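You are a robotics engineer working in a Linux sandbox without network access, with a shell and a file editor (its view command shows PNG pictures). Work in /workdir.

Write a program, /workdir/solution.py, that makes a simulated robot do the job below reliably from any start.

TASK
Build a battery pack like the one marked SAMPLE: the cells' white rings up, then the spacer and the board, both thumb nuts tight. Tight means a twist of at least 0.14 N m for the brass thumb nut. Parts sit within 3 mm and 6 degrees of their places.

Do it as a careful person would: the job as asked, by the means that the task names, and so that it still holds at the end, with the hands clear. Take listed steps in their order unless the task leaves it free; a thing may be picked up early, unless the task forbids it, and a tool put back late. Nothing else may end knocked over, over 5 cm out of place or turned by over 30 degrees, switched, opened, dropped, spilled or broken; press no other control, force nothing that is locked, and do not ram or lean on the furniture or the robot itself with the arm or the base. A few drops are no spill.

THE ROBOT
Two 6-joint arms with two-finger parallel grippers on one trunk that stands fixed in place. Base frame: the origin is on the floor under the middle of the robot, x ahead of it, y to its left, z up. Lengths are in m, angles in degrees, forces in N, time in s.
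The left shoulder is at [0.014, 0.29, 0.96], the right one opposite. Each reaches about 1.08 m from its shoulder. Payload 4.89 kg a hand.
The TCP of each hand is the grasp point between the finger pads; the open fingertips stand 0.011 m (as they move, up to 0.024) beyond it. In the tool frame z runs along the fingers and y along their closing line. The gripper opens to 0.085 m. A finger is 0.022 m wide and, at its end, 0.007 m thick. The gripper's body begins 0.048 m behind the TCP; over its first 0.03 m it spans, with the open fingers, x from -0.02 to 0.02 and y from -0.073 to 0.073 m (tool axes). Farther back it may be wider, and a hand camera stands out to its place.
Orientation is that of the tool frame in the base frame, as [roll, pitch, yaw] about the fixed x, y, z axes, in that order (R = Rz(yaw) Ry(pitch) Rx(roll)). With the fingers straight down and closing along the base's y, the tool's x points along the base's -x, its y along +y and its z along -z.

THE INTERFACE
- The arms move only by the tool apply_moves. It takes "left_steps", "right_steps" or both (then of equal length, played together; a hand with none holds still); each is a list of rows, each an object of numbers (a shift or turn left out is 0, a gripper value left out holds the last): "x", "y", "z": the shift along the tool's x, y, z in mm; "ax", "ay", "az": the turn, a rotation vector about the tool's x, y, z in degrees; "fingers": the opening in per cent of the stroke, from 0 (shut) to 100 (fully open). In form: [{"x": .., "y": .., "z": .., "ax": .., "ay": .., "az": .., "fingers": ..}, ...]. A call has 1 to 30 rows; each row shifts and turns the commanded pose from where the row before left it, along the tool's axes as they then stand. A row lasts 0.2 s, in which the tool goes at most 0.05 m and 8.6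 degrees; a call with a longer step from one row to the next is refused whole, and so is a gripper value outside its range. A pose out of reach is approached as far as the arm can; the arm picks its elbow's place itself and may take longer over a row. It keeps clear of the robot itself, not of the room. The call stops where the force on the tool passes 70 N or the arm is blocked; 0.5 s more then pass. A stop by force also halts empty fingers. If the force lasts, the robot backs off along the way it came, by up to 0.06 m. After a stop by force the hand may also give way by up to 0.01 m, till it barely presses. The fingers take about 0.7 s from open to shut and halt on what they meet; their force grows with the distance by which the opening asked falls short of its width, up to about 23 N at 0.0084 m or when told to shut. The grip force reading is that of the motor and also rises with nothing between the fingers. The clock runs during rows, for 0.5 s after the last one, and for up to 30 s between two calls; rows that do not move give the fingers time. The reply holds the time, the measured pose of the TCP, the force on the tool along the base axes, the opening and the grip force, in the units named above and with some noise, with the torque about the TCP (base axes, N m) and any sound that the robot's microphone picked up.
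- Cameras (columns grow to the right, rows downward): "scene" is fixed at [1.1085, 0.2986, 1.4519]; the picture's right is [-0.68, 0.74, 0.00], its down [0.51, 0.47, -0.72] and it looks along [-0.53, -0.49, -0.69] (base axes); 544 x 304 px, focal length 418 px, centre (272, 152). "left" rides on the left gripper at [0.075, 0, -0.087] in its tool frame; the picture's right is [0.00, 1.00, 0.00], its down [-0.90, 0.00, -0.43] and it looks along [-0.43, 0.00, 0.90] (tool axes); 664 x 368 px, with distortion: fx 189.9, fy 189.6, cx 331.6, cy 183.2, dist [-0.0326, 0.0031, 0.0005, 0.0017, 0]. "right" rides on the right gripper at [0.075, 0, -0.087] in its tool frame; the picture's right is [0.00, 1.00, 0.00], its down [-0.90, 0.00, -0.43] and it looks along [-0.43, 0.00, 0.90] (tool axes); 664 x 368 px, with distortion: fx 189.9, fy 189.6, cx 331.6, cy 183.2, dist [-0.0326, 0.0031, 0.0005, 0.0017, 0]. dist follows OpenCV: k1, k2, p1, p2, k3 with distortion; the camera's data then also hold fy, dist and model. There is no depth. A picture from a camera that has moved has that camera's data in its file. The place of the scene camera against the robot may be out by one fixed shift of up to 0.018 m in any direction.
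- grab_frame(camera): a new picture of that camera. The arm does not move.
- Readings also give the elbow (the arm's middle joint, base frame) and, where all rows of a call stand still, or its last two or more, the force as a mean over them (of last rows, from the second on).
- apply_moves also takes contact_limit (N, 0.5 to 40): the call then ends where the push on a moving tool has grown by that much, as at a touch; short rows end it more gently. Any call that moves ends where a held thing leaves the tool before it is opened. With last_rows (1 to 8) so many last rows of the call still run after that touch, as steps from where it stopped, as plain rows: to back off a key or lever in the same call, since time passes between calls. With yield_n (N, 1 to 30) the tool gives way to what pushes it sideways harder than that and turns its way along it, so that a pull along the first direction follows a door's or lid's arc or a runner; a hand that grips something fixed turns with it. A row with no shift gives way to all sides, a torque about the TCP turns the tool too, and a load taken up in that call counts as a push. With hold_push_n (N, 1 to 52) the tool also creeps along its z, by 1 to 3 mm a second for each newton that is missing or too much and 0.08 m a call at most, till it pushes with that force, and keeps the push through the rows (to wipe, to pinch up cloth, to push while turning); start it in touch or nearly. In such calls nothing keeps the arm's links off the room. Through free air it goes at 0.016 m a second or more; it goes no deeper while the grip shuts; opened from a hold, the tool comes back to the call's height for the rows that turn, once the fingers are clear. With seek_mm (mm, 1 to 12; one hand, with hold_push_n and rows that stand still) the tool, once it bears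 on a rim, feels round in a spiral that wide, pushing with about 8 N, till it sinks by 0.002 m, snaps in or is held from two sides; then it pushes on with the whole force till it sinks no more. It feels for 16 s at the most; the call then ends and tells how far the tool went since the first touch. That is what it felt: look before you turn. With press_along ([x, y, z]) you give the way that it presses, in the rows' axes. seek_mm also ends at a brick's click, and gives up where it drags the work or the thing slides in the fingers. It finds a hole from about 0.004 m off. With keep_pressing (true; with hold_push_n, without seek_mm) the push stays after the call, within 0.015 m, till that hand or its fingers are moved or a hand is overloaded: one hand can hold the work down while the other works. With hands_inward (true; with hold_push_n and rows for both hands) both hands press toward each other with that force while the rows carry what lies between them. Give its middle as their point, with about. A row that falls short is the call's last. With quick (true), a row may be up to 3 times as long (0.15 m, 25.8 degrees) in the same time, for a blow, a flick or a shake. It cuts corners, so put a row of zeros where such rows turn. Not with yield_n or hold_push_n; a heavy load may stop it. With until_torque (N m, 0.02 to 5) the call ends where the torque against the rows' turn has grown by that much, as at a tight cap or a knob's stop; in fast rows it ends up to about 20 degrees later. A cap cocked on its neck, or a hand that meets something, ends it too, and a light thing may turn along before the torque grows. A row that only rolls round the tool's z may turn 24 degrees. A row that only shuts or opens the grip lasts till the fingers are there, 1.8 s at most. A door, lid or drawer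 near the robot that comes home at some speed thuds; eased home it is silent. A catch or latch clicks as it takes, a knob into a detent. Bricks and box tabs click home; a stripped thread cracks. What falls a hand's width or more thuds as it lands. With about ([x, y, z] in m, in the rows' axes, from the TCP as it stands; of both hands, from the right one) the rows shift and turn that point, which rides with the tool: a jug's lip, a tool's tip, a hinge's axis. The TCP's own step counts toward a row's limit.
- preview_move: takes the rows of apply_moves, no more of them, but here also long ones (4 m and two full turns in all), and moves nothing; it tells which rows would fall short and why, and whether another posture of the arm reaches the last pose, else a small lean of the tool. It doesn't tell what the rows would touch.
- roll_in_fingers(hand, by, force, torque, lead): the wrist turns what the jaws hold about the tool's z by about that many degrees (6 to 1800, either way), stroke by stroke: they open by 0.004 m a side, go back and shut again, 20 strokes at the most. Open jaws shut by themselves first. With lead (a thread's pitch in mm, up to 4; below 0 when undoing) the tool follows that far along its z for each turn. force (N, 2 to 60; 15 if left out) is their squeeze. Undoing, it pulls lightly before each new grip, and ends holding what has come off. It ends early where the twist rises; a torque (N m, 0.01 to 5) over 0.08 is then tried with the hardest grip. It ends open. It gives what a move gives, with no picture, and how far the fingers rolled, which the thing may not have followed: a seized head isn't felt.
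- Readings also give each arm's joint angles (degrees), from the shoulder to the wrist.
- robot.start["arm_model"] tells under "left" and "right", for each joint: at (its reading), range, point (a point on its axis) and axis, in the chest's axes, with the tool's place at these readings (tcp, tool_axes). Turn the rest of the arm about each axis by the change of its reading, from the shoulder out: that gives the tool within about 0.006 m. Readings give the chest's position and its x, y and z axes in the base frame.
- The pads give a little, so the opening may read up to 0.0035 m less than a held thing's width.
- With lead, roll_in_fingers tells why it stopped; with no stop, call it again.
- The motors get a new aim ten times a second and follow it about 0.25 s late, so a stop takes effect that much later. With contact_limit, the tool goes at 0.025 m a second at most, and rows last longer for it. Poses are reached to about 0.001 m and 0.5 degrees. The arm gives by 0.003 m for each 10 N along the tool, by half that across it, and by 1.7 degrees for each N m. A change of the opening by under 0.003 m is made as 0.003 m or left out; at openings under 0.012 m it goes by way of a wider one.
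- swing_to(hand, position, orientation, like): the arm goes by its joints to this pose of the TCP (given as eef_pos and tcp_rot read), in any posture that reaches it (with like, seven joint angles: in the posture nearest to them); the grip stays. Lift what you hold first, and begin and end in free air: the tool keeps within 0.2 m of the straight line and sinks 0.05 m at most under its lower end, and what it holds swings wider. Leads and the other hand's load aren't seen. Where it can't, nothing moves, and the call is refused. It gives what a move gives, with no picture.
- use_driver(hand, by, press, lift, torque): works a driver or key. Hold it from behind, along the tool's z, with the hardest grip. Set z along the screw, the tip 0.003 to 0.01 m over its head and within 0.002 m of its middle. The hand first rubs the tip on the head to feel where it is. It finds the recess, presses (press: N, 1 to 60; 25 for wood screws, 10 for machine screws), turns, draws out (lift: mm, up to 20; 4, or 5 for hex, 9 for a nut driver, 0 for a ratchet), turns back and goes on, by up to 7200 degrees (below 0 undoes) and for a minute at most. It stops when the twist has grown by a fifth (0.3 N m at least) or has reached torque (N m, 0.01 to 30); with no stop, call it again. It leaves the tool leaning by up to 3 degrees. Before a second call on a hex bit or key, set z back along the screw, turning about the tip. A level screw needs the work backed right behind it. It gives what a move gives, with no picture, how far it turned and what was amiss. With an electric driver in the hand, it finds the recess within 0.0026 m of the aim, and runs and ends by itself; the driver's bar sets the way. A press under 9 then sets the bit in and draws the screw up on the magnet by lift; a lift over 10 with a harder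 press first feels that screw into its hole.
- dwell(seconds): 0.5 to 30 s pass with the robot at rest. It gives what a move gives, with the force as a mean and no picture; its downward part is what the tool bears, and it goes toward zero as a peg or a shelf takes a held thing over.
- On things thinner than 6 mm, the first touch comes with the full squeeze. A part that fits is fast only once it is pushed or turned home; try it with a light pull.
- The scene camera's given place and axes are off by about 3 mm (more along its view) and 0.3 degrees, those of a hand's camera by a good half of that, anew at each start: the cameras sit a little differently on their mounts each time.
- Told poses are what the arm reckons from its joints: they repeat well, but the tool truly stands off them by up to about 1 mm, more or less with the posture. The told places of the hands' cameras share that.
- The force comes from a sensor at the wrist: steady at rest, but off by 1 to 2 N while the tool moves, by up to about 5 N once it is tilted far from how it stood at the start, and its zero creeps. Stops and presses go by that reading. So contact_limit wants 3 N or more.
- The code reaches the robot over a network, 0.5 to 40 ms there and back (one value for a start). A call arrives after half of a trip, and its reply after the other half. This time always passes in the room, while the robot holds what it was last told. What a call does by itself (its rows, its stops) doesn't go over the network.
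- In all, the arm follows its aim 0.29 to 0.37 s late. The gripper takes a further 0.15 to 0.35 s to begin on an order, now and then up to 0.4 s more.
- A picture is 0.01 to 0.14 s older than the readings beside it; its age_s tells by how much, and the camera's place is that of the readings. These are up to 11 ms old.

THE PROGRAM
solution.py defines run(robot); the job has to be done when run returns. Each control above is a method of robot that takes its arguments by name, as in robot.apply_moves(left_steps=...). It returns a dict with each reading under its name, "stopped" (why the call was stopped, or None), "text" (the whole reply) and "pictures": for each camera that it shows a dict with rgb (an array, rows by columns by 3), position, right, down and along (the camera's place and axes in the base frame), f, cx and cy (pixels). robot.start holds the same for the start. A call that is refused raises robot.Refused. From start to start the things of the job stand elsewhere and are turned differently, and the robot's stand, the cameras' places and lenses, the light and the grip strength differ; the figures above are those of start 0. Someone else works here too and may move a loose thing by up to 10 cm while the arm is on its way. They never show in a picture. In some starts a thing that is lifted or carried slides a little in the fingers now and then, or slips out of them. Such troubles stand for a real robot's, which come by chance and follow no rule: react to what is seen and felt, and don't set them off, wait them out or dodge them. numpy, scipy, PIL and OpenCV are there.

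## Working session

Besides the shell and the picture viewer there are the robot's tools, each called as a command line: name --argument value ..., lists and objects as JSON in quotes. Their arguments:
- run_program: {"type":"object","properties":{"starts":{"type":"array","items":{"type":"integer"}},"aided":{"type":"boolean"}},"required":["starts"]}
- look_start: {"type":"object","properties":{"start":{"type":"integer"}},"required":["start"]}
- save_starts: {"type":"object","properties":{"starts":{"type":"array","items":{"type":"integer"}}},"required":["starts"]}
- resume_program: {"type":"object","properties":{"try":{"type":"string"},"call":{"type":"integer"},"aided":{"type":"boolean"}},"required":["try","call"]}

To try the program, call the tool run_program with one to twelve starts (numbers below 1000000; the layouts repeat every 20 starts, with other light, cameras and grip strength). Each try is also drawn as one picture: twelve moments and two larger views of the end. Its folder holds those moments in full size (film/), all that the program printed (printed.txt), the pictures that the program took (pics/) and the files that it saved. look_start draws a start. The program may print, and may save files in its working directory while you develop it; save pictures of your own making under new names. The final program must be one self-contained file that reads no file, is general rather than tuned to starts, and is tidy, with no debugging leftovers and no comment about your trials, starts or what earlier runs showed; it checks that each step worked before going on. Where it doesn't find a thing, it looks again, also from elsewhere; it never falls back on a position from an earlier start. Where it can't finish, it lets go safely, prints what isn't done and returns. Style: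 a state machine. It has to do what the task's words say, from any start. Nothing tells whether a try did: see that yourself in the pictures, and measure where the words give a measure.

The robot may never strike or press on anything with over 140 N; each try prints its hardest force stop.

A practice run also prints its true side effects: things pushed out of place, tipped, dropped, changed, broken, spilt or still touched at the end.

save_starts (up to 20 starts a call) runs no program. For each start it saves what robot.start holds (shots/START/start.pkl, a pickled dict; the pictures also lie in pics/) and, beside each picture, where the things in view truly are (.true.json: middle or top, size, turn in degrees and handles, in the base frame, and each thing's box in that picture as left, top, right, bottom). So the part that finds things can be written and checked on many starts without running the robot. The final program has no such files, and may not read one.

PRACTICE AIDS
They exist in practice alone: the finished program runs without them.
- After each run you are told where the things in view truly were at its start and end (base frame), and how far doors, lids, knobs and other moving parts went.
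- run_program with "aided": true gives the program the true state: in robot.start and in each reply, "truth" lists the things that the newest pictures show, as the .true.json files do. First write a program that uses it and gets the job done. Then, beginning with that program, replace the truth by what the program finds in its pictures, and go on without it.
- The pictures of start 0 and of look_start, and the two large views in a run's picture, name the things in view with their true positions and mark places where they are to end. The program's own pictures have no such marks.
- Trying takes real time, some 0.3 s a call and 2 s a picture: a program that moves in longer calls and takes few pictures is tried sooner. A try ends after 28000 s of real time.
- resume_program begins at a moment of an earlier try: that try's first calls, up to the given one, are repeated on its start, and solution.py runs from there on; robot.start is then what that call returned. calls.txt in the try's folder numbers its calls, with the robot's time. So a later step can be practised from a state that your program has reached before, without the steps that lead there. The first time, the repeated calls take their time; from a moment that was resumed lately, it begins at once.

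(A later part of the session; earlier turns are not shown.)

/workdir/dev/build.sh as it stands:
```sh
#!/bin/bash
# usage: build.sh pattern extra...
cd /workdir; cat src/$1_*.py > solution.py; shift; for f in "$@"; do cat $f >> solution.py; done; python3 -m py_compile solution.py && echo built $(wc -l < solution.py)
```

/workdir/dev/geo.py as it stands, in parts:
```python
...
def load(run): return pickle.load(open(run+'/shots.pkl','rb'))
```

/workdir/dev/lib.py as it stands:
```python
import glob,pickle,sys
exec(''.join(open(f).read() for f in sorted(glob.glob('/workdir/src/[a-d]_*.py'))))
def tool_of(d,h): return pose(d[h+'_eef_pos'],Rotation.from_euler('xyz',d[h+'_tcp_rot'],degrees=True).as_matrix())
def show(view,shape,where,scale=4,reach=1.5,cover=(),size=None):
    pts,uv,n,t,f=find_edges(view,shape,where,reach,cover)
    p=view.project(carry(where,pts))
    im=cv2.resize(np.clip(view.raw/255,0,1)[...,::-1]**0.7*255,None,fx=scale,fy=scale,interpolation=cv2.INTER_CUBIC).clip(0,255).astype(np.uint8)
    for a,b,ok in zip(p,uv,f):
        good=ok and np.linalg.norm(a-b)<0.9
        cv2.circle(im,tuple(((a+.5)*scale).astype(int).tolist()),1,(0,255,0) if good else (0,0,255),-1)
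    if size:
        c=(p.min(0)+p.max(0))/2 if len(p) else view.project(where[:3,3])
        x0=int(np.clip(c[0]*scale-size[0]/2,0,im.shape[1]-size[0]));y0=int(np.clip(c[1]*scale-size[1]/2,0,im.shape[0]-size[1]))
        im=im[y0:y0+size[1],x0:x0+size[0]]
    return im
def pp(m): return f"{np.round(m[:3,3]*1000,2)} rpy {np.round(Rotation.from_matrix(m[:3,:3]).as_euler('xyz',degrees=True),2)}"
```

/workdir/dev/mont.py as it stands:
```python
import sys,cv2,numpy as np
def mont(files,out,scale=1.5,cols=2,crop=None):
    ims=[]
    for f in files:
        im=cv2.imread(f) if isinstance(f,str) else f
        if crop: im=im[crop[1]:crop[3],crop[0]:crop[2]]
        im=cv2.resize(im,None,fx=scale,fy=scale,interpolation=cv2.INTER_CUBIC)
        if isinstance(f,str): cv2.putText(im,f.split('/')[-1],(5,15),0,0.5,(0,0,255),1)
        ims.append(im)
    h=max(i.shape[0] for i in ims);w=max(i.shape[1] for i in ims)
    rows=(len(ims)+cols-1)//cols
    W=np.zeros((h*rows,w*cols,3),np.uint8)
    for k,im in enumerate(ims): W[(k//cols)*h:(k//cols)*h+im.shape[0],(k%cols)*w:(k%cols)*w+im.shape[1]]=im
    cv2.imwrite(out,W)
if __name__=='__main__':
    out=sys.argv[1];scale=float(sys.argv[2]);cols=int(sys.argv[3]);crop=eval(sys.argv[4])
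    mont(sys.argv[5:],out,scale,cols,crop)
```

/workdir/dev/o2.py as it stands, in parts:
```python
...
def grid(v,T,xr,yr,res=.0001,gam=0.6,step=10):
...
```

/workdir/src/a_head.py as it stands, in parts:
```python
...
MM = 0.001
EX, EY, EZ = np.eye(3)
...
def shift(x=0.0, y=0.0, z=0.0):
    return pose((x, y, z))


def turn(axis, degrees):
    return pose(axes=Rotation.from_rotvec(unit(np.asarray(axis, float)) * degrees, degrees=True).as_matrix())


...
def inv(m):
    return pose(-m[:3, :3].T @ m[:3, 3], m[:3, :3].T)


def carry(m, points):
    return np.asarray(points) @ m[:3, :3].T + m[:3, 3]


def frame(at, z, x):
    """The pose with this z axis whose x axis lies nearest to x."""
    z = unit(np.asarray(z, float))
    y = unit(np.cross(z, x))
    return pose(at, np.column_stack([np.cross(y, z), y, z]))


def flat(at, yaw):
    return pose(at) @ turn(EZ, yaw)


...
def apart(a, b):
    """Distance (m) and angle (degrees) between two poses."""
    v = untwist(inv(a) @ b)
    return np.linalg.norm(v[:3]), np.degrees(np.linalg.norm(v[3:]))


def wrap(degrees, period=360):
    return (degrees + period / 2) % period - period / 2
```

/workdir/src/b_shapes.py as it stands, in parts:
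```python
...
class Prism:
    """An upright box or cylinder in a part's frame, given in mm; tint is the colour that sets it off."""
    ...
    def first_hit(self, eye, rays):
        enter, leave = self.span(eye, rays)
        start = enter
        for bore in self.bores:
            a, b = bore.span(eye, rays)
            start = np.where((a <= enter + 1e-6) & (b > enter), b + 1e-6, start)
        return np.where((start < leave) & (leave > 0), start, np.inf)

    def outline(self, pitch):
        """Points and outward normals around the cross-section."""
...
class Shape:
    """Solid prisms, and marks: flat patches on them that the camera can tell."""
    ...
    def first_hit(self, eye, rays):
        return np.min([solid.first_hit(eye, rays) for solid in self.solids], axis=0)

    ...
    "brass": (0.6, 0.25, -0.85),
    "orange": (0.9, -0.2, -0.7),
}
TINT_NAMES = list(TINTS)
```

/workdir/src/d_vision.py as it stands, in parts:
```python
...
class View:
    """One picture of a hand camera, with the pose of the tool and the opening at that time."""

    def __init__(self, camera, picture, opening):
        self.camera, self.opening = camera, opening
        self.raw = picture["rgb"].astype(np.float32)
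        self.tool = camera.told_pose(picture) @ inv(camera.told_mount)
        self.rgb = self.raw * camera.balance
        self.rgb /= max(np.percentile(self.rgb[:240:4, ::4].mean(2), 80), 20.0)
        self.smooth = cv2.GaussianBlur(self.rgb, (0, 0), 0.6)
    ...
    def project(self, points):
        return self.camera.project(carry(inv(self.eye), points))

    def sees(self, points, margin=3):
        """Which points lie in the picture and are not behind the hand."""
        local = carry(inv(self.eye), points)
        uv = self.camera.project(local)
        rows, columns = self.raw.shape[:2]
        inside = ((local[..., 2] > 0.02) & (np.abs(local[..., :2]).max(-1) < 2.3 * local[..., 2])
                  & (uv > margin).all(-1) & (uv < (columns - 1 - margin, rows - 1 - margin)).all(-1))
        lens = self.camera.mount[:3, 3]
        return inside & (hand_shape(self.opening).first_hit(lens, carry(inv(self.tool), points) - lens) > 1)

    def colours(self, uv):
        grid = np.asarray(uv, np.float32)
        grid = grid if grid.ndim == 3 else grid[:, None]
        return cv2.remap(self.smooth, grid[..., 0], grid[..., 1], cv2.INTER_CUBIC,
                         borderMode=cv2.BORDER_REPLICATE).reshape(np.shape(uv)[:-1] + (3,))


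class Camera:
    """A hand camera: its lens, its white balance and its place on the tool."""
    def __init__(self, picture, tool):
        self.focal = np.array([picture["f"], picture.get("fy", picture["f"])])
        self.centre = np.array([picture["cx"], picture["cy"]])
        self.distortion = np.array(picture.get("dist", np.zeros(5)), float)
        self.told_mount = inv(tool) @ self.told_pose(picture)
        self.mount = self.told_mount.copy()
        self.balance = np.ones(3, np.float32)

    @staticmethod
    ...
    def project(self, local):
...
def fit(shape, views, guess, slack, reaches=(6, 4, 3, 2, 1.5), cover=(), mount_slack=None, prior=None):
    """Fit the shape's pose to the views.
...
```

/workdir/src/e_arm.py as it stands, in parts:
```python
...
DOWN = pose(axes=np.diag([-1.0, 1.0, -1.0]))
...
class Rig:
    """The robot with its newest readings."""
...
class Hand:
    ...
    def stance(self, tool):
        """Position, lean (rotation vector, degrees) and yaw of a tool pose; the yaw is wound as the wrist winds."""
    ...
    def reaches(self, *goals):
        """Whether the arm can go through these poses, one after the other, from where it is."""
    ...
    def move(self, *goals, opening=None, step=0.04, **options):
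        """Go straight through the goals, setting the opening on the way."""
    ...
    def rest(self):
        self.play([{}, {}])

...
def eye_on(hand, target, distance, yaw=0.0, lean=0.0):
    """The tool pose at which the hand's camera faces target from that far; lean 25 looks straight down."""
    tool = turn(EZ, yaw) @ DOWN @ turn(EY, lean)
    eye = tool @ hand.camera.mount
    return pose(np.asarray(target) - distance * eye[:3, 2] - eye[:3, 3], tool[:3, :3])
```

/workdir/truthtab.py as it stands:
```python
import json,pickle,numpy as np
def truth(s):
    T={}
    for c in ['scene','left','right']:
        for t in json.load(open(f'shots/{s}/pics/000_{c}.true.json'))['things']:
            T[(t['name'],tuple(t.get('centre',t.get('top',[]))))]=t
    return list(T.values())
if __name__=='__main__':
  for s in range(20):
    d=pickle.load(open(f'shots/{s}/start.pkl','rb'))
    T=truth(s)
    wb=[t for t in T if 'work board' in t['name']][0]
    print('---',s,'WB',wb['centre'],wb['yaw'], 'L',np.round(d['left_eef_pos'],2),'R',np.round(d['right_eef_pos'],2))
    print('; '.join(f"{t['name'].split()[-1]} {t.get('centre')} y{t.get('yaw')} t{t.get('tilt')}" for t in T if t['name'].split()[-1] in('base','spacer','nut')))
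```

run_program --starts '[14]' --aided true

```text
start 14: the program ran to its end; ended at 215 s after 144 calls; force stops 0; side effects: none; picture: runs/007_start14/film.png
truly, at the start (base frame, m): pack base middle [0.748, -0.018, 0.79], turned -90.0 degrees; pack cell middle [0.668, 0.243, 0.761], turned 90.0 degrees; pack cell middle [0.668, 0.193, 0.761], turned 90.0 degrees; pack cell middle [0.668, 0.143, 0.761], turned 90.0 degrees; pack cell middle [0.668, 0.093, 0.761], turned 90.0 degrees; cell spacer middle [0.628, -0.272, 0.767], turned -97.0 degrees; protection board middle [0.703, -0.208, 0.762], turned -90.0 degrees; brass thumb nut middle [0.651, 0.044, 0.754], turned -109.0 degrees; brass thumb nut middle [0.554, -0.034, 0.746], turned 135.0 degrees; sample battery pack middle [0.778, 0.182, 0.79], turned -90.0 degrees; pack work board middle [0.703, -0.018, 0.749], turned -90.0 degrees
truly, at the end (base frame, m): pack base middle [0.748, -0.018, 0.79], turned -90.0 degrees; pack cell middle [0.668, 0.243, 0.761], turned 90.0 degrees; pack cell middle [0.668, 0.193, 0.761], turned 90.0 degrees; pack cell middle [0.668, 0.143, 0.761], turned 90.0 degrees; pack cell middle [0.668, 0.093, 0.761], turned 90.0 degrees; cell spacer middle [0.628, -0.272, 0.767], turned -97.0 degrees; protection board middle [0.703, -0.208, 0.762], turned -90.0 degrees; brass thumb nut middle [0.651, 0.044, 0.754], turned -109.0 degrees; brass thumb nut middle [0.554, -0.034, 0.746], turned 135.0 degrees; pack work board middle [0.703, -0.018, 0.749], turned -90.0 degrees; sample battery pack middle [0.778, 0.182, 0.79], turned -90.0 degrees
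[[0.8, -0.3, -4.7], [0.9, -0.1, -7.9], [0.7, -0.2, -12.0]]
0 [[-0.6, 0.6, -0.3], [0.2, 0.7, -0.4], [0.2, -0.6, 0.7], [0.3, -0.4, -0.3], [-0.8, 0.6, -0.4], [0.3, -0.5, 0.3]] down [[0.5, -0.3, -3.9], [0.4, -0.5, -8.1], [0.3, -0.3, -11.3]]
1 [[-0.1, 0.4, 0.0], [0.1, 0.3, -0.1], [0.1, 0.3, -0.2], [-0.1, -0.6, -0.4], [-0.1, 0.5, -0.1], [-0.0, 0.4, -0.2]] down [[0.1, -0.3, -4.2], [0.2, -0.5, -7.6], [0.1, -0.5, -11.9]]
1 [[-0.5, 0.1, -0.2], [-0.6, 0.1, -0.2], [0.5, -0.1, 0.1], [-0.5, -0.2, -0.1], [-0.5, -0.3, 0.0], [0.5, 0.0, -0.2]] down [[0.6, -0.2, -3.3], [0.4, -0.1, -7.8], [0.5, 0.1, -11.5]]
1 [[-0.0, 0.0, -0.3], [-0.5, 0.1, -0.6], [-0.5, 0.2, 0.1], [0.8, 0.0, 0.4], [-0.5, 0.3, -0.6], [0.2, -0.1, 0.7]] down [[0.5, -0.1, -4.1], [0.7, 0.1, -8.2], [0.6, -0.1, -12.2]]
1 [[0.1, -1.0, 0.0], [0.1, 0.1, 0.2], [0.1, 0.0, 0.4], [0.1, 0.0, 0.3], [-0.1, 0.1, -0.5], [-0.0, 0.1, 0.0]] down [[-0.1, 0.0, -3.7], [-0.1, 0.0, -8.2], [-0.1, 0.0, -12.1]]
2 [[-0.6, 0.2, 0.6], [0.8, 0.2, -0.3], [-0.1, -0.5, 0.1], [-0.1, 0.5, 0.1], [-0.1, 0.4, 0.0], [0.1, -0.5, -0.1]] down [[0.1, -0.5, -4.4], [0.4, -0.5, -8.0], [0.3, -0.7, -12.3]]
2 [[-0.5, -0.3, 0.5], [0.7, 0.6, -0.5], [-0.3, -0.4, -0.1], [-0.5, 0.4, 0.2], [-0.7, -0.2, 0.1], [0.9, -0.2, -0.2]] down [[0.9, -0.3, -4.5], [1.0, -0.2, -8.5], [1.1, -0.3, -11.9]]
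2 [[-0.7, -0.0, -1.0], [0.6, -0.2, 0.7], [-0.2, 0.4, -0.1], [0.1, 0.6, 0.3], [0.1, -0.2, -0.2], [0.3, 0.1, 0.2]] down [[-0.1, -0.4, -4.0], [0.4, -0.2, -8.7], [0.4, -0.3, -11.7]]
2 [[-0.9, 0.3, -0.2], [0.0, -0.3, 1.0], [0.9, -0.0, -0.6], [-0.7, -0.2, 0.2], [0.1, 0.6, -0.3], [0.2, 0.1, 0.1]] down [[0.2, -0.0, -3.9], [0.1, -0.2, -8.1], [-0.1, -0.1, -12.1]]
3 [[-0.1, -0.9, 0.3], [0.2, 0.7, -0.6], [0.5, 0.2, 0.8], [-0.2, -0.3, -0.5], [0.2, 0.6, 0.1], [-0.5, -0.7, -0.5]] down [[-0.5, -0.6, -4.0], [-0.4, -0.3, -8.4], [-0.2, -0.4, -12.7]]
3 [[-0.8, 0.6, 0.5], [0.2, -0.8, 0.4], [-0.4, -0.5, -0.7], [0.3, 0.4, 0.5], [0.3, -0.4, 0.4], [-0.6, 0.4, -0.8]] down [[-0.7, 0.4, -5.2], [-0.6, 0.6, -8.5], [-0.7, 0.5, -12.6]]
3 [[0.1, -0.9, 0.5], [-0.7, 0.2, -1.0], [0.5, 0.3, 0.2], [-0.1, 0.1, -0.7], [0.2, -1.1, -0.8], [0.5, -0.3, 0.6]] down [[0.4, -0.0, -3.7], [0.3, -0.3, -7.7], [0.1, -0.3, -10.8]]
3 [[0.5, 0.3, -0.2], [-0.5, -0.1, 0.2], [0.5, -0.2, -1.2], [-0.3, -0.2, 0.9], [-0.4, 0.1, -0.1], [-0.4, -0.3, -0.1]] down [[0.0, -1.1, -4.3], [-0.2, -1.0, -7.5], [-0.2, -1.0, -11.9]]
[ 22.3255156   42.23465952  69.42046759 111.63967244  90.27204322
 -67.62472661] [ 22.4  42.2   0.   69.4 111.6  90.3 -67.7]
```

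```bash
cd /workdir; cat > dev/col.py <<'E'
import sys; sys.path.insert(0,'dev'); sys.path.insert(0,'.')
from lib import *
from truthtab import truth
import collections
st=collections.defaultdict(list)
for s in range(20):
    d=pickle.load(open(f'shots/{s}/start.pkl','rb')); T=truth(s)
    wb=[t for t in T if 'work board' in t['name']][0]; W=flat([*wb['centre'][:2],.748],wb['yaw']+90)
    for h in('left','right'):
        cam=Camera(d['pictures'][h],tool_of(d,h)); raw=d['pictures'][h]['rgb'].reshape(-1,3).astype(float)
        px=raw[raw.mean(1)>70]; m=np.median(px/px.mean(1,keepdims=True),0); cam.balance=(1/m).astype(np.float32)
        v=View(cam,d['pictures'][h],.085)
        def add(n,P):
            P=np.array([P])
            if v.sees(P)[0]: st[n].append(v.colours(v.project(P))[0])
        for p in [(-.1,0,0),(0.0,.09,0),(.09,-.1,0),(.09,.08,0)]: add('wb',carry(W,p))
        for p in [(0.2,.2,-.008),(0,.38,-.008),(0,-.38,-.008),(.25,-.1,-.008)]: add('table',carry(W,p))
        for t in T:
            c=np.array(t['centre'])
            if t['name']=='pack cell': add('cell',c+[0,0,.005])
            if t['name']=='brass thumb nut': add('nut',c+[0,0.005,.005])
            if t['name']=='protection board': add('board',carry(flat(c,t['yaw']),(.049,0,-.002)))
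            if t['name']=='cell spacer': add('spacer',carry(flat(c,t['yaw']),(.051,0,0)))
            if t['name']=='pack base': add('base',carry(flat(c,t['yaw']),(0,.015,-.034)))
        add('label',carry(W,(-.108,-.235,0)))
        if h=='left': print(s,np.round(m,2),end=' ')
print()
for n,c in st.items():
    c=np.array(c); ch=c/c.sum(1,keepdims=True)
    print(n,len(c),'lum',np.round(np.percentile(c.mean(1),[2,10,50,90,98]),2),*[f"{k} {np.round(np.percentile(ch[:,i],[2,10,50,90,98]),3)}" for i,k in enumerate('rgb')])
E
python3 dev/col.py
```

```text
0 [0.96 1.03 1.01] 1 [1.06 1.01 0.93] 2 [1.04 1.02 0.94] 3 [1.09 1.03 0.88] 4 [1.04 1.02 0.94] 5 [1.05 1.03 0.92] 6 [1.05 1.02 0.93] 7 [1.04 1.03 0.93] 8 [1.06 1.02 0.92] 9 [1.05 1.01 0.94] 10 [0.96 1.04 0.99] 11 [1.05 1.03 0.92] 12 [1.04 1.02 0.93] 13 [1.06 1.01 0.92] 14 [1.01 1.01 0.98] 15 [0.99 1.03 0.98] 16 [1.05 1.02 0.93] 17 [1.01 1.   0.98] 18 [1.01 1.03 0.96] 19 [1.04 1.02 0.94] 
wb 144 lum [0.24 0.76 0.97 1.1  1.18] r [0.297 0.299 0.302 0.317 0.471] g [0.329 0.331 0.332 0.335 0.384] b [0.136 0.348 0.365 0.369 0.371]
table 108 lum [0.74 0.79 0.97 1.09 1.22] r [0.326 0.329 0.331 0.335 0.338] g [0.33  0.331 0.332 0.335 0.336] b [0.328 0.331 0.336 0.339 0.342]
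cell 158 lum [0.47 0.56 0.68 0.79 0.87] r [0.442 0.532 0.597 0.646 0.66 ] g [0.301 0.306 0.314 0.324 0.34 ] b [0.023 0.031 0.087 0.163 0.247]
spacer 38 lum [0.33 0.38 0.48 0.61 0.71] r [0.014 0.055 0.104 0.152 0.223] g [0.303 0.307 0.313 0.318 0.321] b [0.469 0.536 0.582 0.627 0.676]
board 40 lum [0.28 0.31 0.37 0.51 0.6 ] r [0.055 0.062 0.12  0.246 0.364] g [0.427 0.466 0.588 0.631 0.641] b [0.212 0.22  0.294 0.314 0.327]
nut 77 lum [0.34 0.41 0.61 1.04 1.27] r [0.362 0.388 0.489 0.541 0.568] g [0.336 0.344 0.387 0.407 0.412] b [0.021 0.052 0.121 0.268 0.3  ]
label 38 lum [0.42 0.46 0.61 0.71 0.81] r [0.428 0.455 0.494 0.536 0.544] g [0.387 0.404 0.425 0.452 0.455] b [0.004 0.014 0.081 0.139 0.185]
base 30 lum [0.02 0.04 0.12 0.18 0.25] r [0.234 0.305 0.342 0.439 0.46 ] g [0.292 0.321 0.34  0.358 0.379] b [0.164 0.237 0.318 0.374 0.425]
```

```bash
cd /workdir; cat > src/c_parts.py <<'E'
# The parts, in mm. Long parts lie along their x axis; z is up when they sit in the pack.
CUPS = (-36, -12, 12, 36)
STUDS = (-62, 62)
PLATE_TOP, CUP_TOP, POST_TOP, CELL_TOP, BOARD_TOP, STUD_TOP = 6, 18, 48, 71, 73, 84

BASE = Shape(
    [Prism(0, 0, (74, 30), 2.2, PLATE_TOP, "dark", corner=5)]
    + [Prism(x, 0, 12.2, PLATE_TOP, CUP_TOP, "dark", bores=[Prism(x, 0, 9.8, PLATE_TOP, 20)]) for x in CUPS]
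    + [Prism(x, 0, 5.6, PLATE_TOP, POST_TOP, "dark") for x in STUDS]
    + [Prism(x, 0, 2.5, POST_TOP, STUD_TOP) for x in STUDS],
    [Prism(x, 0, 4.6, 7, 7, "bright") for x in CUPS])
SPACER = Shape(
    [Prism(0, 0, (72, 15), 0, 8, "blue", corner=1, bores=[Prism(x, 0, 10, -1, 9, "blue") for x in CUPS])]
    + [Prism(x, 0, 7.2, 8, 23, "blue") for x in STUDS],
    [Prism(x, 0, 2.9, 23, 23, "dark") for x in STUDS])
BOARD = Shape(
    [Prism(0, 0, (72, 15), 0.7, 2, "green"), Prism(0, 0, (7, 16), 2, 8)],
    [Prism(x, 0, 7.1, 2, 2, "gold") for x in STUDS] + [Prism(x, 0, 2.7, 2, 2, "dark") for x in STUDS]
    + [Prism(x, 0, (4.6, 6.6), 2, 2, "tinned", corner=0.5) for x in (-36, 36)])
CLAMPED_BOARD = Shape(BOARD.solids + [Prism(x, 0, 11.5, 2, 14) for x in STUDS], BOARD.marks[-2:])
NUT = Shape([Prism(0, 0, 10.6, -3, 6, "brass"), Prism(0, 0, 6, -6, -3, "brass")],
            [Prism(0, 0, 2.6, 6, 6, "dark"), Prism(0, 0, 2.6, -6, -6, "dark")], pitch=1.0)
CELL = Shape([Prism(0, 0, 9.2, -32.5, 24.5, "orange"), Prism(0, 0, 9.2, 24.5, 32.5)],
             [Prism(0, 0, 9.2, 23.5, 24.5, "orange")], pitch=1.5)
PACK = Shape([Prism(0, 0, (76, 32), 0, 8), Prism(0, 0, (76, 18), 8, 87)])

# The work board: x points away from the robot, z = 0 is its top.
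BENCH_HALF, BENCH_THICK = (120, 300), 8
BENCH = Shape([Prism(0, 0, BENCH_HALF, -BENCH_THICK, 0, "slate", corner=12)], pitch=6.0)
BENCH_LABEL = Prism(-104, -238, (9, 43), -1, 0.5)
BENCH_RESTS = Shape([Prism(x, y, (10, 3.5), 0, 10) for x in (-70, 0) for y in (-226, -154)]
                    + [Prism(-35, y, (20, 12), 0, 6) for y in (110, 160, 210, 260)])


def fingertip(opening):
    """How far the fingertips stand beyond the TCP."""
    return np.interp(opening, (0.018, 0.03, 0.045, 0.06, 0.075, 0.085), (24.3, 23.6, 22.0, 19.3, 15.0, 11.0)) * MM


def hand_shape(opening):
    """What the hand hides from its camera, in the tool frame."""
    half, tip = opening / MM / 2, fingertip(opening) / MM
    inner = min(half, 11)
    return Shape([Prism(0, side * (half + 5.5), (11.5, 6), tip - 40, tip + 0.5) for side in (1, -1)]
                 + [Prism(0, side * (inner + 75) / 2, (20, (75 - inner) / 2), -80, tip - 35) for side in (1, -1)]
                 + [Prism(0, 0, (22, 45), -80, -46)])


E
python3 - <<'E'
s=open('/workdir/src/b_shapes.py').read()
s=s.replace('''    "orange": (0.9, -0.2, -0.7),
''','''    "orange": (0.9, -0.2, -0.7),
    "slate": (-1.5, 0.0, 1.5),
''')
open('/workdir/src/b_shapes.py','w').write(s)
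s=open('/workdir/src/d_vision.py').read()
s=s.replace('''        lens = self.camera.mount[:3, 3]
        return inside &''','''        if self.opening is None:
            return inside
        lens = self.camera.mount[:3, 3]
        return inside &''')
s=s.replace('''        self.balance = np.ones(3, np.float32)
''','''        lit = picture["rgb"].reshape(-1, 3).astype(np.float32)
        lit = lit[lit.mean(1) > max(np.percentile(lit.mean(1), 40), 1)]
        self.balance = 1 / np.median(lit / lit.mean(1, keepdims=True), axis=0)
''')
s=s.replace('"""One picture of a hand camera, with the pose of the tool and the opening at that time."""','"""One picture, with the pose of the tool and the opening (None for a fixed camera) at that time."""')
s+='''# ---------------------------------------------------------------- finding things

def paints(rgb):
    """Which pixels have the colour of which thing."""
    light = rgb.mean(-1)
    r, g, b = np.moveaxis(rgb / (3 * np.maximum(light, 0.02)[..., None]), -1, 0)
    lit = light > 0.16
    neutral = (light > 0.45) & (np.abs(g - 0.333) < 0.02)
    return {
        "bench": neutral & (b - r > 0.032) & (b - r < 0.12),
        "table": neutral & (np.abs(b - r) <= 0.032),
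        "base": (light < 0.36) & (np.ptp(rgb, axis=-1) < 0.14),
        "spacer": lit & (b > 0.43) & (r < 0.26) & (g < 0.38),
        "board": lit & (g > 0.39) & (g - r > 0.08) & (g - b > 0.06),
        "cell": lit & (r > 0.44) & (r - g > 0.75 * (g - b)) & (r - g > 0.13),
        "nut": lit & (g - b > 0.04) & (r >= g) & (r - g <= 0.75 * (g - b)),
    }


class Plan:
    """A view laid out on a level plane: masks of the paints over a grid in the plane's own x and y."""

    def __init__(self, view, plane, half, cell, cover=()):
        self.plane = plane
        xs, ys = (np.arange(-h, h + cell / 2, cell) for h in half)
        self.grid = np.stack(np.meshgrid(xs, ys, [0.0], indexing="ij"), -1)[:, :, 0]
        self.cell, self.points = cell, carry(plane, self.grid)
        self.seen = view.sees(self.points)
        for shape, where in cover:
            eye = carry(inv(where), view.eye[:3, 3])
            self.seen &= np.isinf(shape.first_hit(eye, carry(inv(where), self.points) - eye))
        colours = view.colours(np.clip(view.project(self.points), -5, 5000))
        self.masks = {name: mask & self.seen for name, mask in paints(colours).items()}

    def patches(self, paint, half, least, yaws=range(0, 180, 10), most=8):
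        """Poses of the best-matching patches of that paint and half size (mm), the best first."""
        mask = self.masks[paint].astype(np.float32)
        rim = 8
        size = int((np.hypot(*half) + 2 * rim) * MM / self.cell)
        x, y = np.mgrid[-size:size + 1, -size:size + 1] * self.cell / MM
        scores = []
        for yaw in np.radians(yaws):
            out = np.maximum(np.abs(x * np.cos(yaw) + y * np.sin(yaw)) - half[0],
                             np.abs(y * np.cos(yaw) - x * np.sin(yaw)) - half[1])
            inner, border = out <= 0, (out > 2) & (out <= 2 + rim)
            kernel = (inner / inner.sum() - border / border.sum()).astype(np.float32)
            scores.append(cv2.filter2D(mask, -1, kernel, borderType=cv2.BORDER_CONSTANT))
        best, which = np.max(scores, axis=0), np.argmax(scores, axis=0)
        found = []
        while len(found) < most and best.max() > least:
            peak = np.unravel_index(best.argmax(), best.shape)
            place = flat(self.grid[peak], yaws[which[peak]])
            found.append(self.plane @ place)
            best[(np.abs(carry(inv(place), self.grid)[..., :2]) < np.array(half) * 1.7 * MM).all(-1)] = 0
        return found


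def find_bench(views, around, heights):
    """The work board's pose: its height is that at which the views agree on its outline."""
    best = (0.0, None)
    for height in heights:
        plans = [Plan(view, shift(*around, height), (0.4, 0.6), 6 * MM) for view in views]
        bench, table = (sum(plan.masks[name].astype(int) for plan in plans) for name in ("bench", "table"))
        agreement = (bench * (bench - 1)).sum() / ((bench * (bench - 1 + 2 * table)).sum() + 500)
        if agreement > best[0]:
            plans[0].masks["bench"] = bench > table
            best = (agreement, plans[0])
    if best[1] is None:
        return None
    found = best[1].patches("bench", BENCH_HALF, 0.3, yaws=range(-45, 46, 3), most=1)
    return found[0] if found else None


'''
open('/workdir/src/d_vision.py','w').write(s)
E
cat > dev/t_bench.py <<'E'
import sys,time; sys.path.insert(0,'dev'); sys.path.insert(0,'.')
from lib import *
from truthtab import truth
from mont import mont
ims=[]
for s in range(20):
    d=pickle.load(open(f'shots/{s}/start.pkl','rb')); T=truth(s)
    wb=[t for t in T if 'work board' in t['name']][0]; W=flat([*wb['centre'][:2],.748],wb['yaw']+90)
    P=d['pictures']; V=[View(Camera(P[h],tool_of(d,h)),P[h],.085) for h in('left','right')]+[View(Camera(P['scene'],np.eye(4)),P['scene'],None)]
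    t=time.time(); B=find_bench(V,(.65,0),np.arange(.6,.9,.01)); t=time.time()-t
    f=fit(BENCH,V[:2],B,(20,20,10,.01,.01,4),reaches=(8,6,4,3,2))
    print(s,pp(inv(W)@B),'|',pp(inv(W)@f.pose),round(f.share,2),round(t,1))
    if s%4==1:
        p=Plan(V[0],W,(.25,.42),.002); im=np.zeros(p.seen.shape+(3,),np.uint8)
        for n,c in dict(bench=(200,170,120),table=(128,128,128),base=(255,0,255),spacer=(255,0,0),board=(0,255,0),cell=(0,100,255),nut=(0,255,255)).items(): im[p.masks[n]]=c
        ims.append(im)
mont(ims,'v/a.png',1.8,2)
E
python3 dev/t_bench.py
```

```text
0 [-5.17  4.82  2.  ] rpy [ 0.  0. -1.] | [ 2.82  0.74 -3.27] rpy [ 0.   -0.    0.14] 0.73 1.7
1 [-2.02 -0.96  2.  ] rpy [ 0.  0. -1.] | [-0.94 -1.9  -0.48] rpy [-0.    0.    0.03] 0.74 1.6
2 [-4.1  -1.79 -8.  ] rpy [0. 0. 0.] | [-3.46 -1.48 -3.01] rpy [-0.    0.   -0.31] 0.71 1.5
3 [-5.  0. -8.] rpy [0. 0. 3.] | [-7.13 -1.89 -3.17] rpy [ 0.    0.   -0.15] 0.68 1.6
4 [-1. -2. -8.] rpy [0. 0. 0.] | [-2.27 -0.15 -1.32] rpy [-0.    0.    0.24] 0.66 1.7
5 [1. 0. 2.] rpy [0. 0. 0.] | [ 1.46 -0.06 -3.38] rpy [ 0.    0.   -0.21] 0.76 1.6
6 [-0.95 -3.02 -8.  ] rpy [0. 0. 1.] | [-2.79  2.29 -3.96] rpy [-0.    0.    0.42] 0.72 1.6
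7 [-7. -8. 12.] rpy [0. 0. 0.] | [0.16 2.18 0.54] rpy [-0.    0.    0.27] 0.74 1.6
8 [-5.16 -1.56 -8.  ] rpy [0. 0. 1.] | [-3.27  0.3   0.09] rpy [-0.   -0.    0.57] 0.61 1.6
9 [ 3.03 -0.89 -8.  ] rpy [0. 0. 2.] | [-2.73 -1.17 -1.22] rpy [0.   0.   0.33] 0.78 1.7
10 [-1.  2. -8.] rpy [0. 0. 0.] | [-0.07 -1.07 -7.09] rpy [0.   0.   0.03] 0.81 1.7
11 [-3.39 -2.55 12.  ] rpy [0. 0. 1.] | [-0.07 -4.86  1.62] rpy [ 0.   0.  -0.4] 0.63 1.6
12 [-5.  0.  2.] rpy [0. 0. 0.] | [ 0.97  0.39 -3.77] rpy [ 0.    0.   -0.16] 0.74 1.6
13 [-3.07 -1.89 -8.  ] rpy [0. 0. 1.] | [-0.99 -1.19 -3.2 ] rpy [-0.   -0.   -0.46] 0.85 1.6
14 [-3.  0.  2.] rpy [0. 0. 0.] | [-3.03 -1.5  -0.22] rpy [0.   0.   0.01] 0.75 1.6
15 [ 1.02 -0.98  2.  ] rpy [0. 0. 1.] | [-1.65  3.65 -1.21] rpy [ 0.   -0.    0.61] 0.82 1.6
16 [ 1. -6.  2.] rpy [0. 0. 0.] | [-1.75 -3.81  1.45] rpy [ 0.    0.   -0.28] 0.75 1.6
17 [-3. -3.  2.] rpy [0. 0. 0.] | [-6.54 -2.38  1.28] rpy [-0.   -0.    0.37] 0.52 1.6
18 [ -3. -12.   2.] rpy [0. 0. 0.] | [ 1.95 -5.46 -2.53] rpy [-0.    0.   -0.09] 0.43 1.6
19 [-4.07 -0.65  2.  ] rpy [0. 0. 1.] | [-0.29 -3.73 -3.97] rpy [ 0.   -0.   -0.48] 0.64 1.6
```

View /workdir/v/a.png

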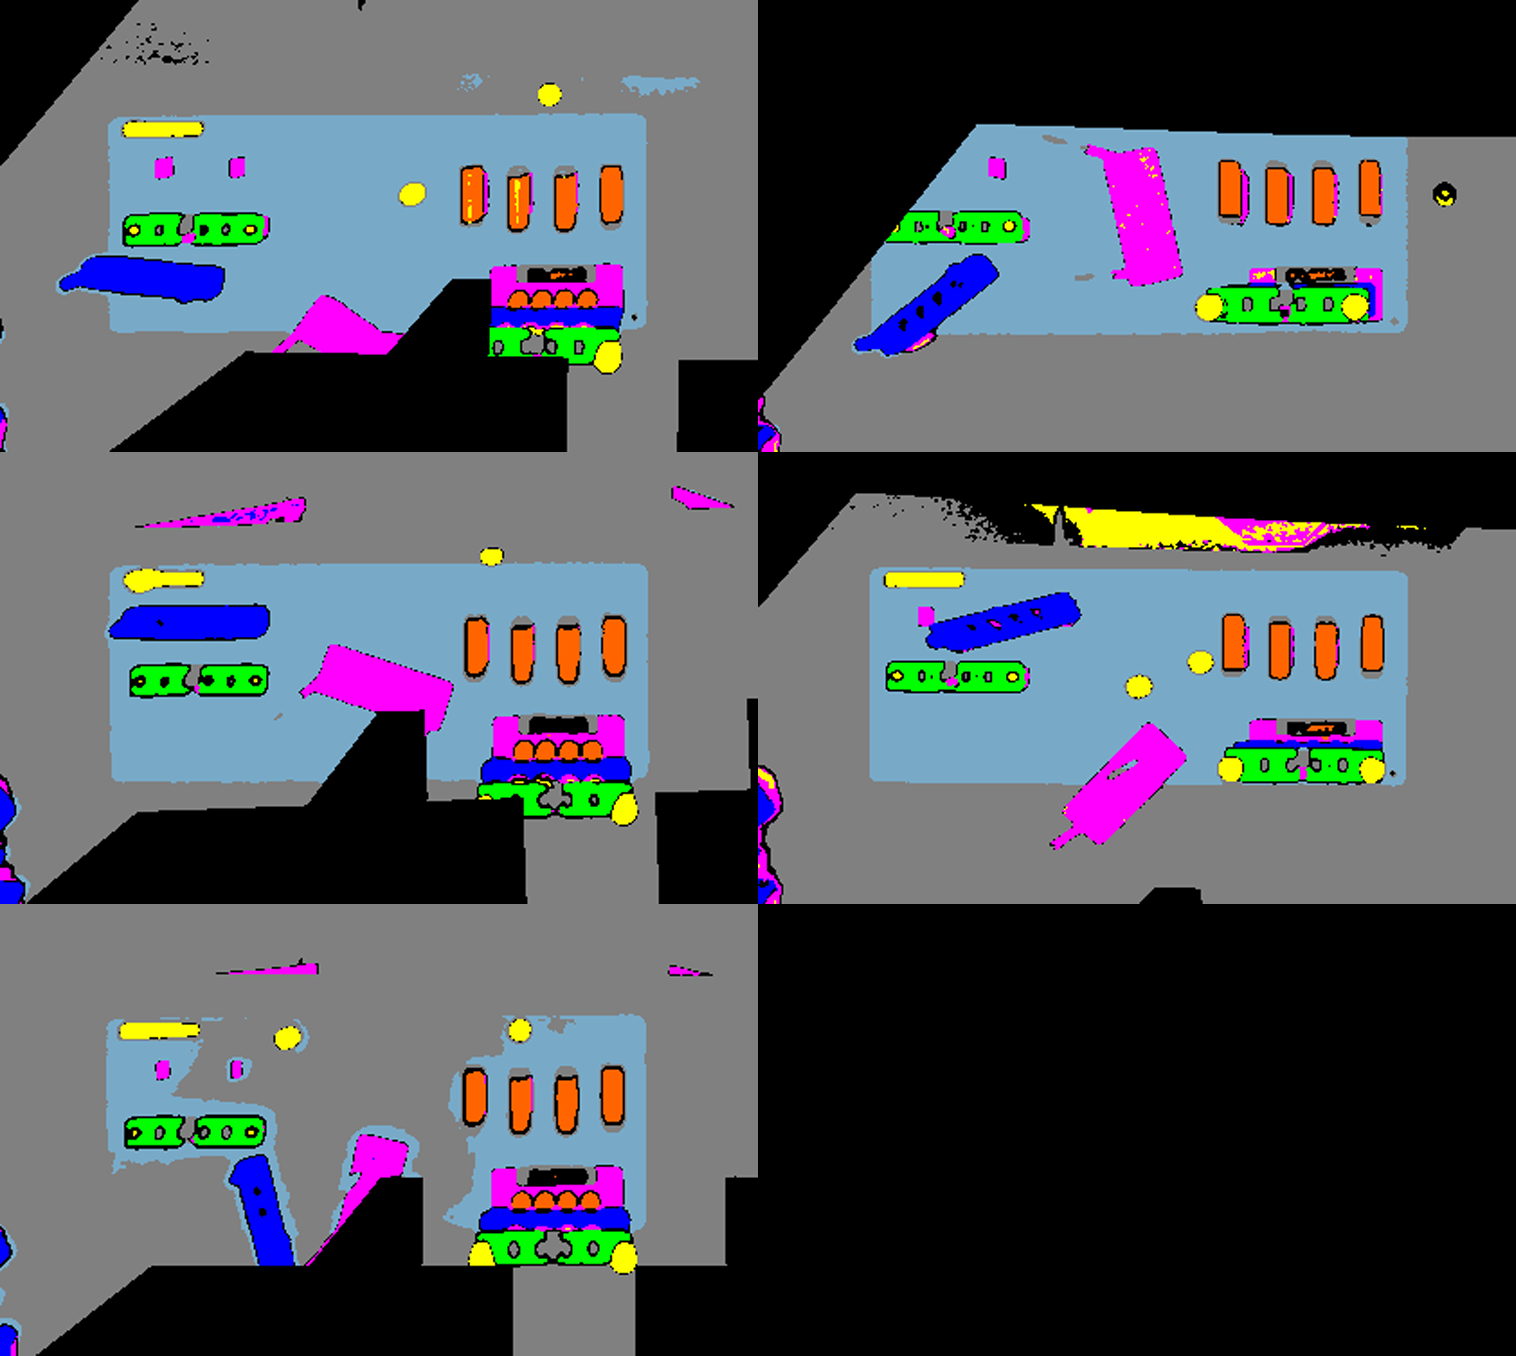

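```bash
cd /workdir; cat > dev/t_collect.py <<'E'
def run(robot):
    import pickle
    rig=Rig(robot); L,R=rig.left,rig.right; out=[]
    T={}
    for t in robot.start['truth']: T.setdefault(t['name'],[]).append(t)
    wb=T['pack work board'][0]; W=flat([*wb['centre'][:2],.748],wb['yaw']+90)
    def snap(h,tag,goal,**kw):
        if not h.reaches(goal): print('no reach',h.side,tag); return
        s=h.move(goal,**kw); h.rest(); p=robot.grab_frame(camera=h.side)['pictures'][h.side]
        out.append(dict(tag=tag,side=h.side,pic=p,opening=h.opening)); 
        if s or apart(h.pose,goal)[0]>.003: print(tag,s,apart(h.pose,goal))
    def up(h): 
        p=h.pose; h.move(flat([*p[:2,3],max(p[2,3],.89)],h.stance(p)[6])@DOWN)
    home={h:W@shift(-.01,h.outward*.16,.25)@DOWN@turn(EY,8) for h in rig.hands}
    park={h:flat([.5,W[1,3]+h.outward*.36,1.02],0)@DOWN for h in rig.hands}
    R.move(park[R]); snap(L,'over',home[L]); L.move(park[L]); snap(R,'over',home[R])
    c=np.array(T['protection board'][0]['centre'])
    for yaw,d,lean in [(0,.23,0),(0,.14,15),(90,.17,0),(-90,.17,0)]: snap(R,'calR',eye_on(R,c,d,yaw,lean))
    up(R)
    def hovers(h,name,t,height):
        c=np.array(t['centre']); c[2]=.748
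        for k in (0,180):
            yaw=wrap(t['yaw']+k+h.outward*30,360)-h.outward*30
            if abs(yaw+h.outward*30)<=90: break
        g=flat(c+[0,0,height],yaw)@DOWN
        if not h.reaches(g): print('no reach',name); return
        h.move(flat([*c[:2],.9],yaw)@DOWN)
        snap(h,name+'_side',shift(z=.02)@g@shift(y=.05*(1 if g[0,1]<0 else -1))); snap(h,name,g); up(h)
    hovers(R,'spacer',T['cell spacer'][0],.09)
    b=T['pack base'][0]
    nuts=T['brass thumb nut']
    def nut(h,t):
        c=np.array(t['centre']); h.move(flat([*c[:2],.9],0)@DOWN)
        snap(h,'nut',flat(c+[0,0,.1],0)@DOWN); snap(h,'nut',flat(c+[0,0,.08],-90*h.outward)@DOWN); up(h)
    if b['centre'][1]<0: hovers(R,'base',b,.13)
    for t in nuts:
        if t['centre'][1]<0: nut(R,t)
    R.move(park[R])
    if b['centre'][1]>=0: hovers(L,'base',b,.13)
    for t in nuts:
        if t['centre'][1]>=0: nut(L,t)
    c=np.array(T['sample battery pack'][0]['centre'])+[0,0,.03]
    L.move(eye_on(L,c,.23,0,0))
    for yaw,d,lean in [(0,.23,0),(0,.15,0),(-90,.17,0),(90,.17,0)]: snap(L,'calL',eye_on(L,c,d,yaw,lean))
    c=np.array(T['pack cell'][1]['centre'])
    snap(L,'cell',flat(c+[0,0,.1],wb['yaw']+90)@DOWN)
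    pickle.dump(out,open('views.pkl','wb'))
E
dev/build.sh '[a-e]' dev/t_collect.py
```

```text
built 677
```

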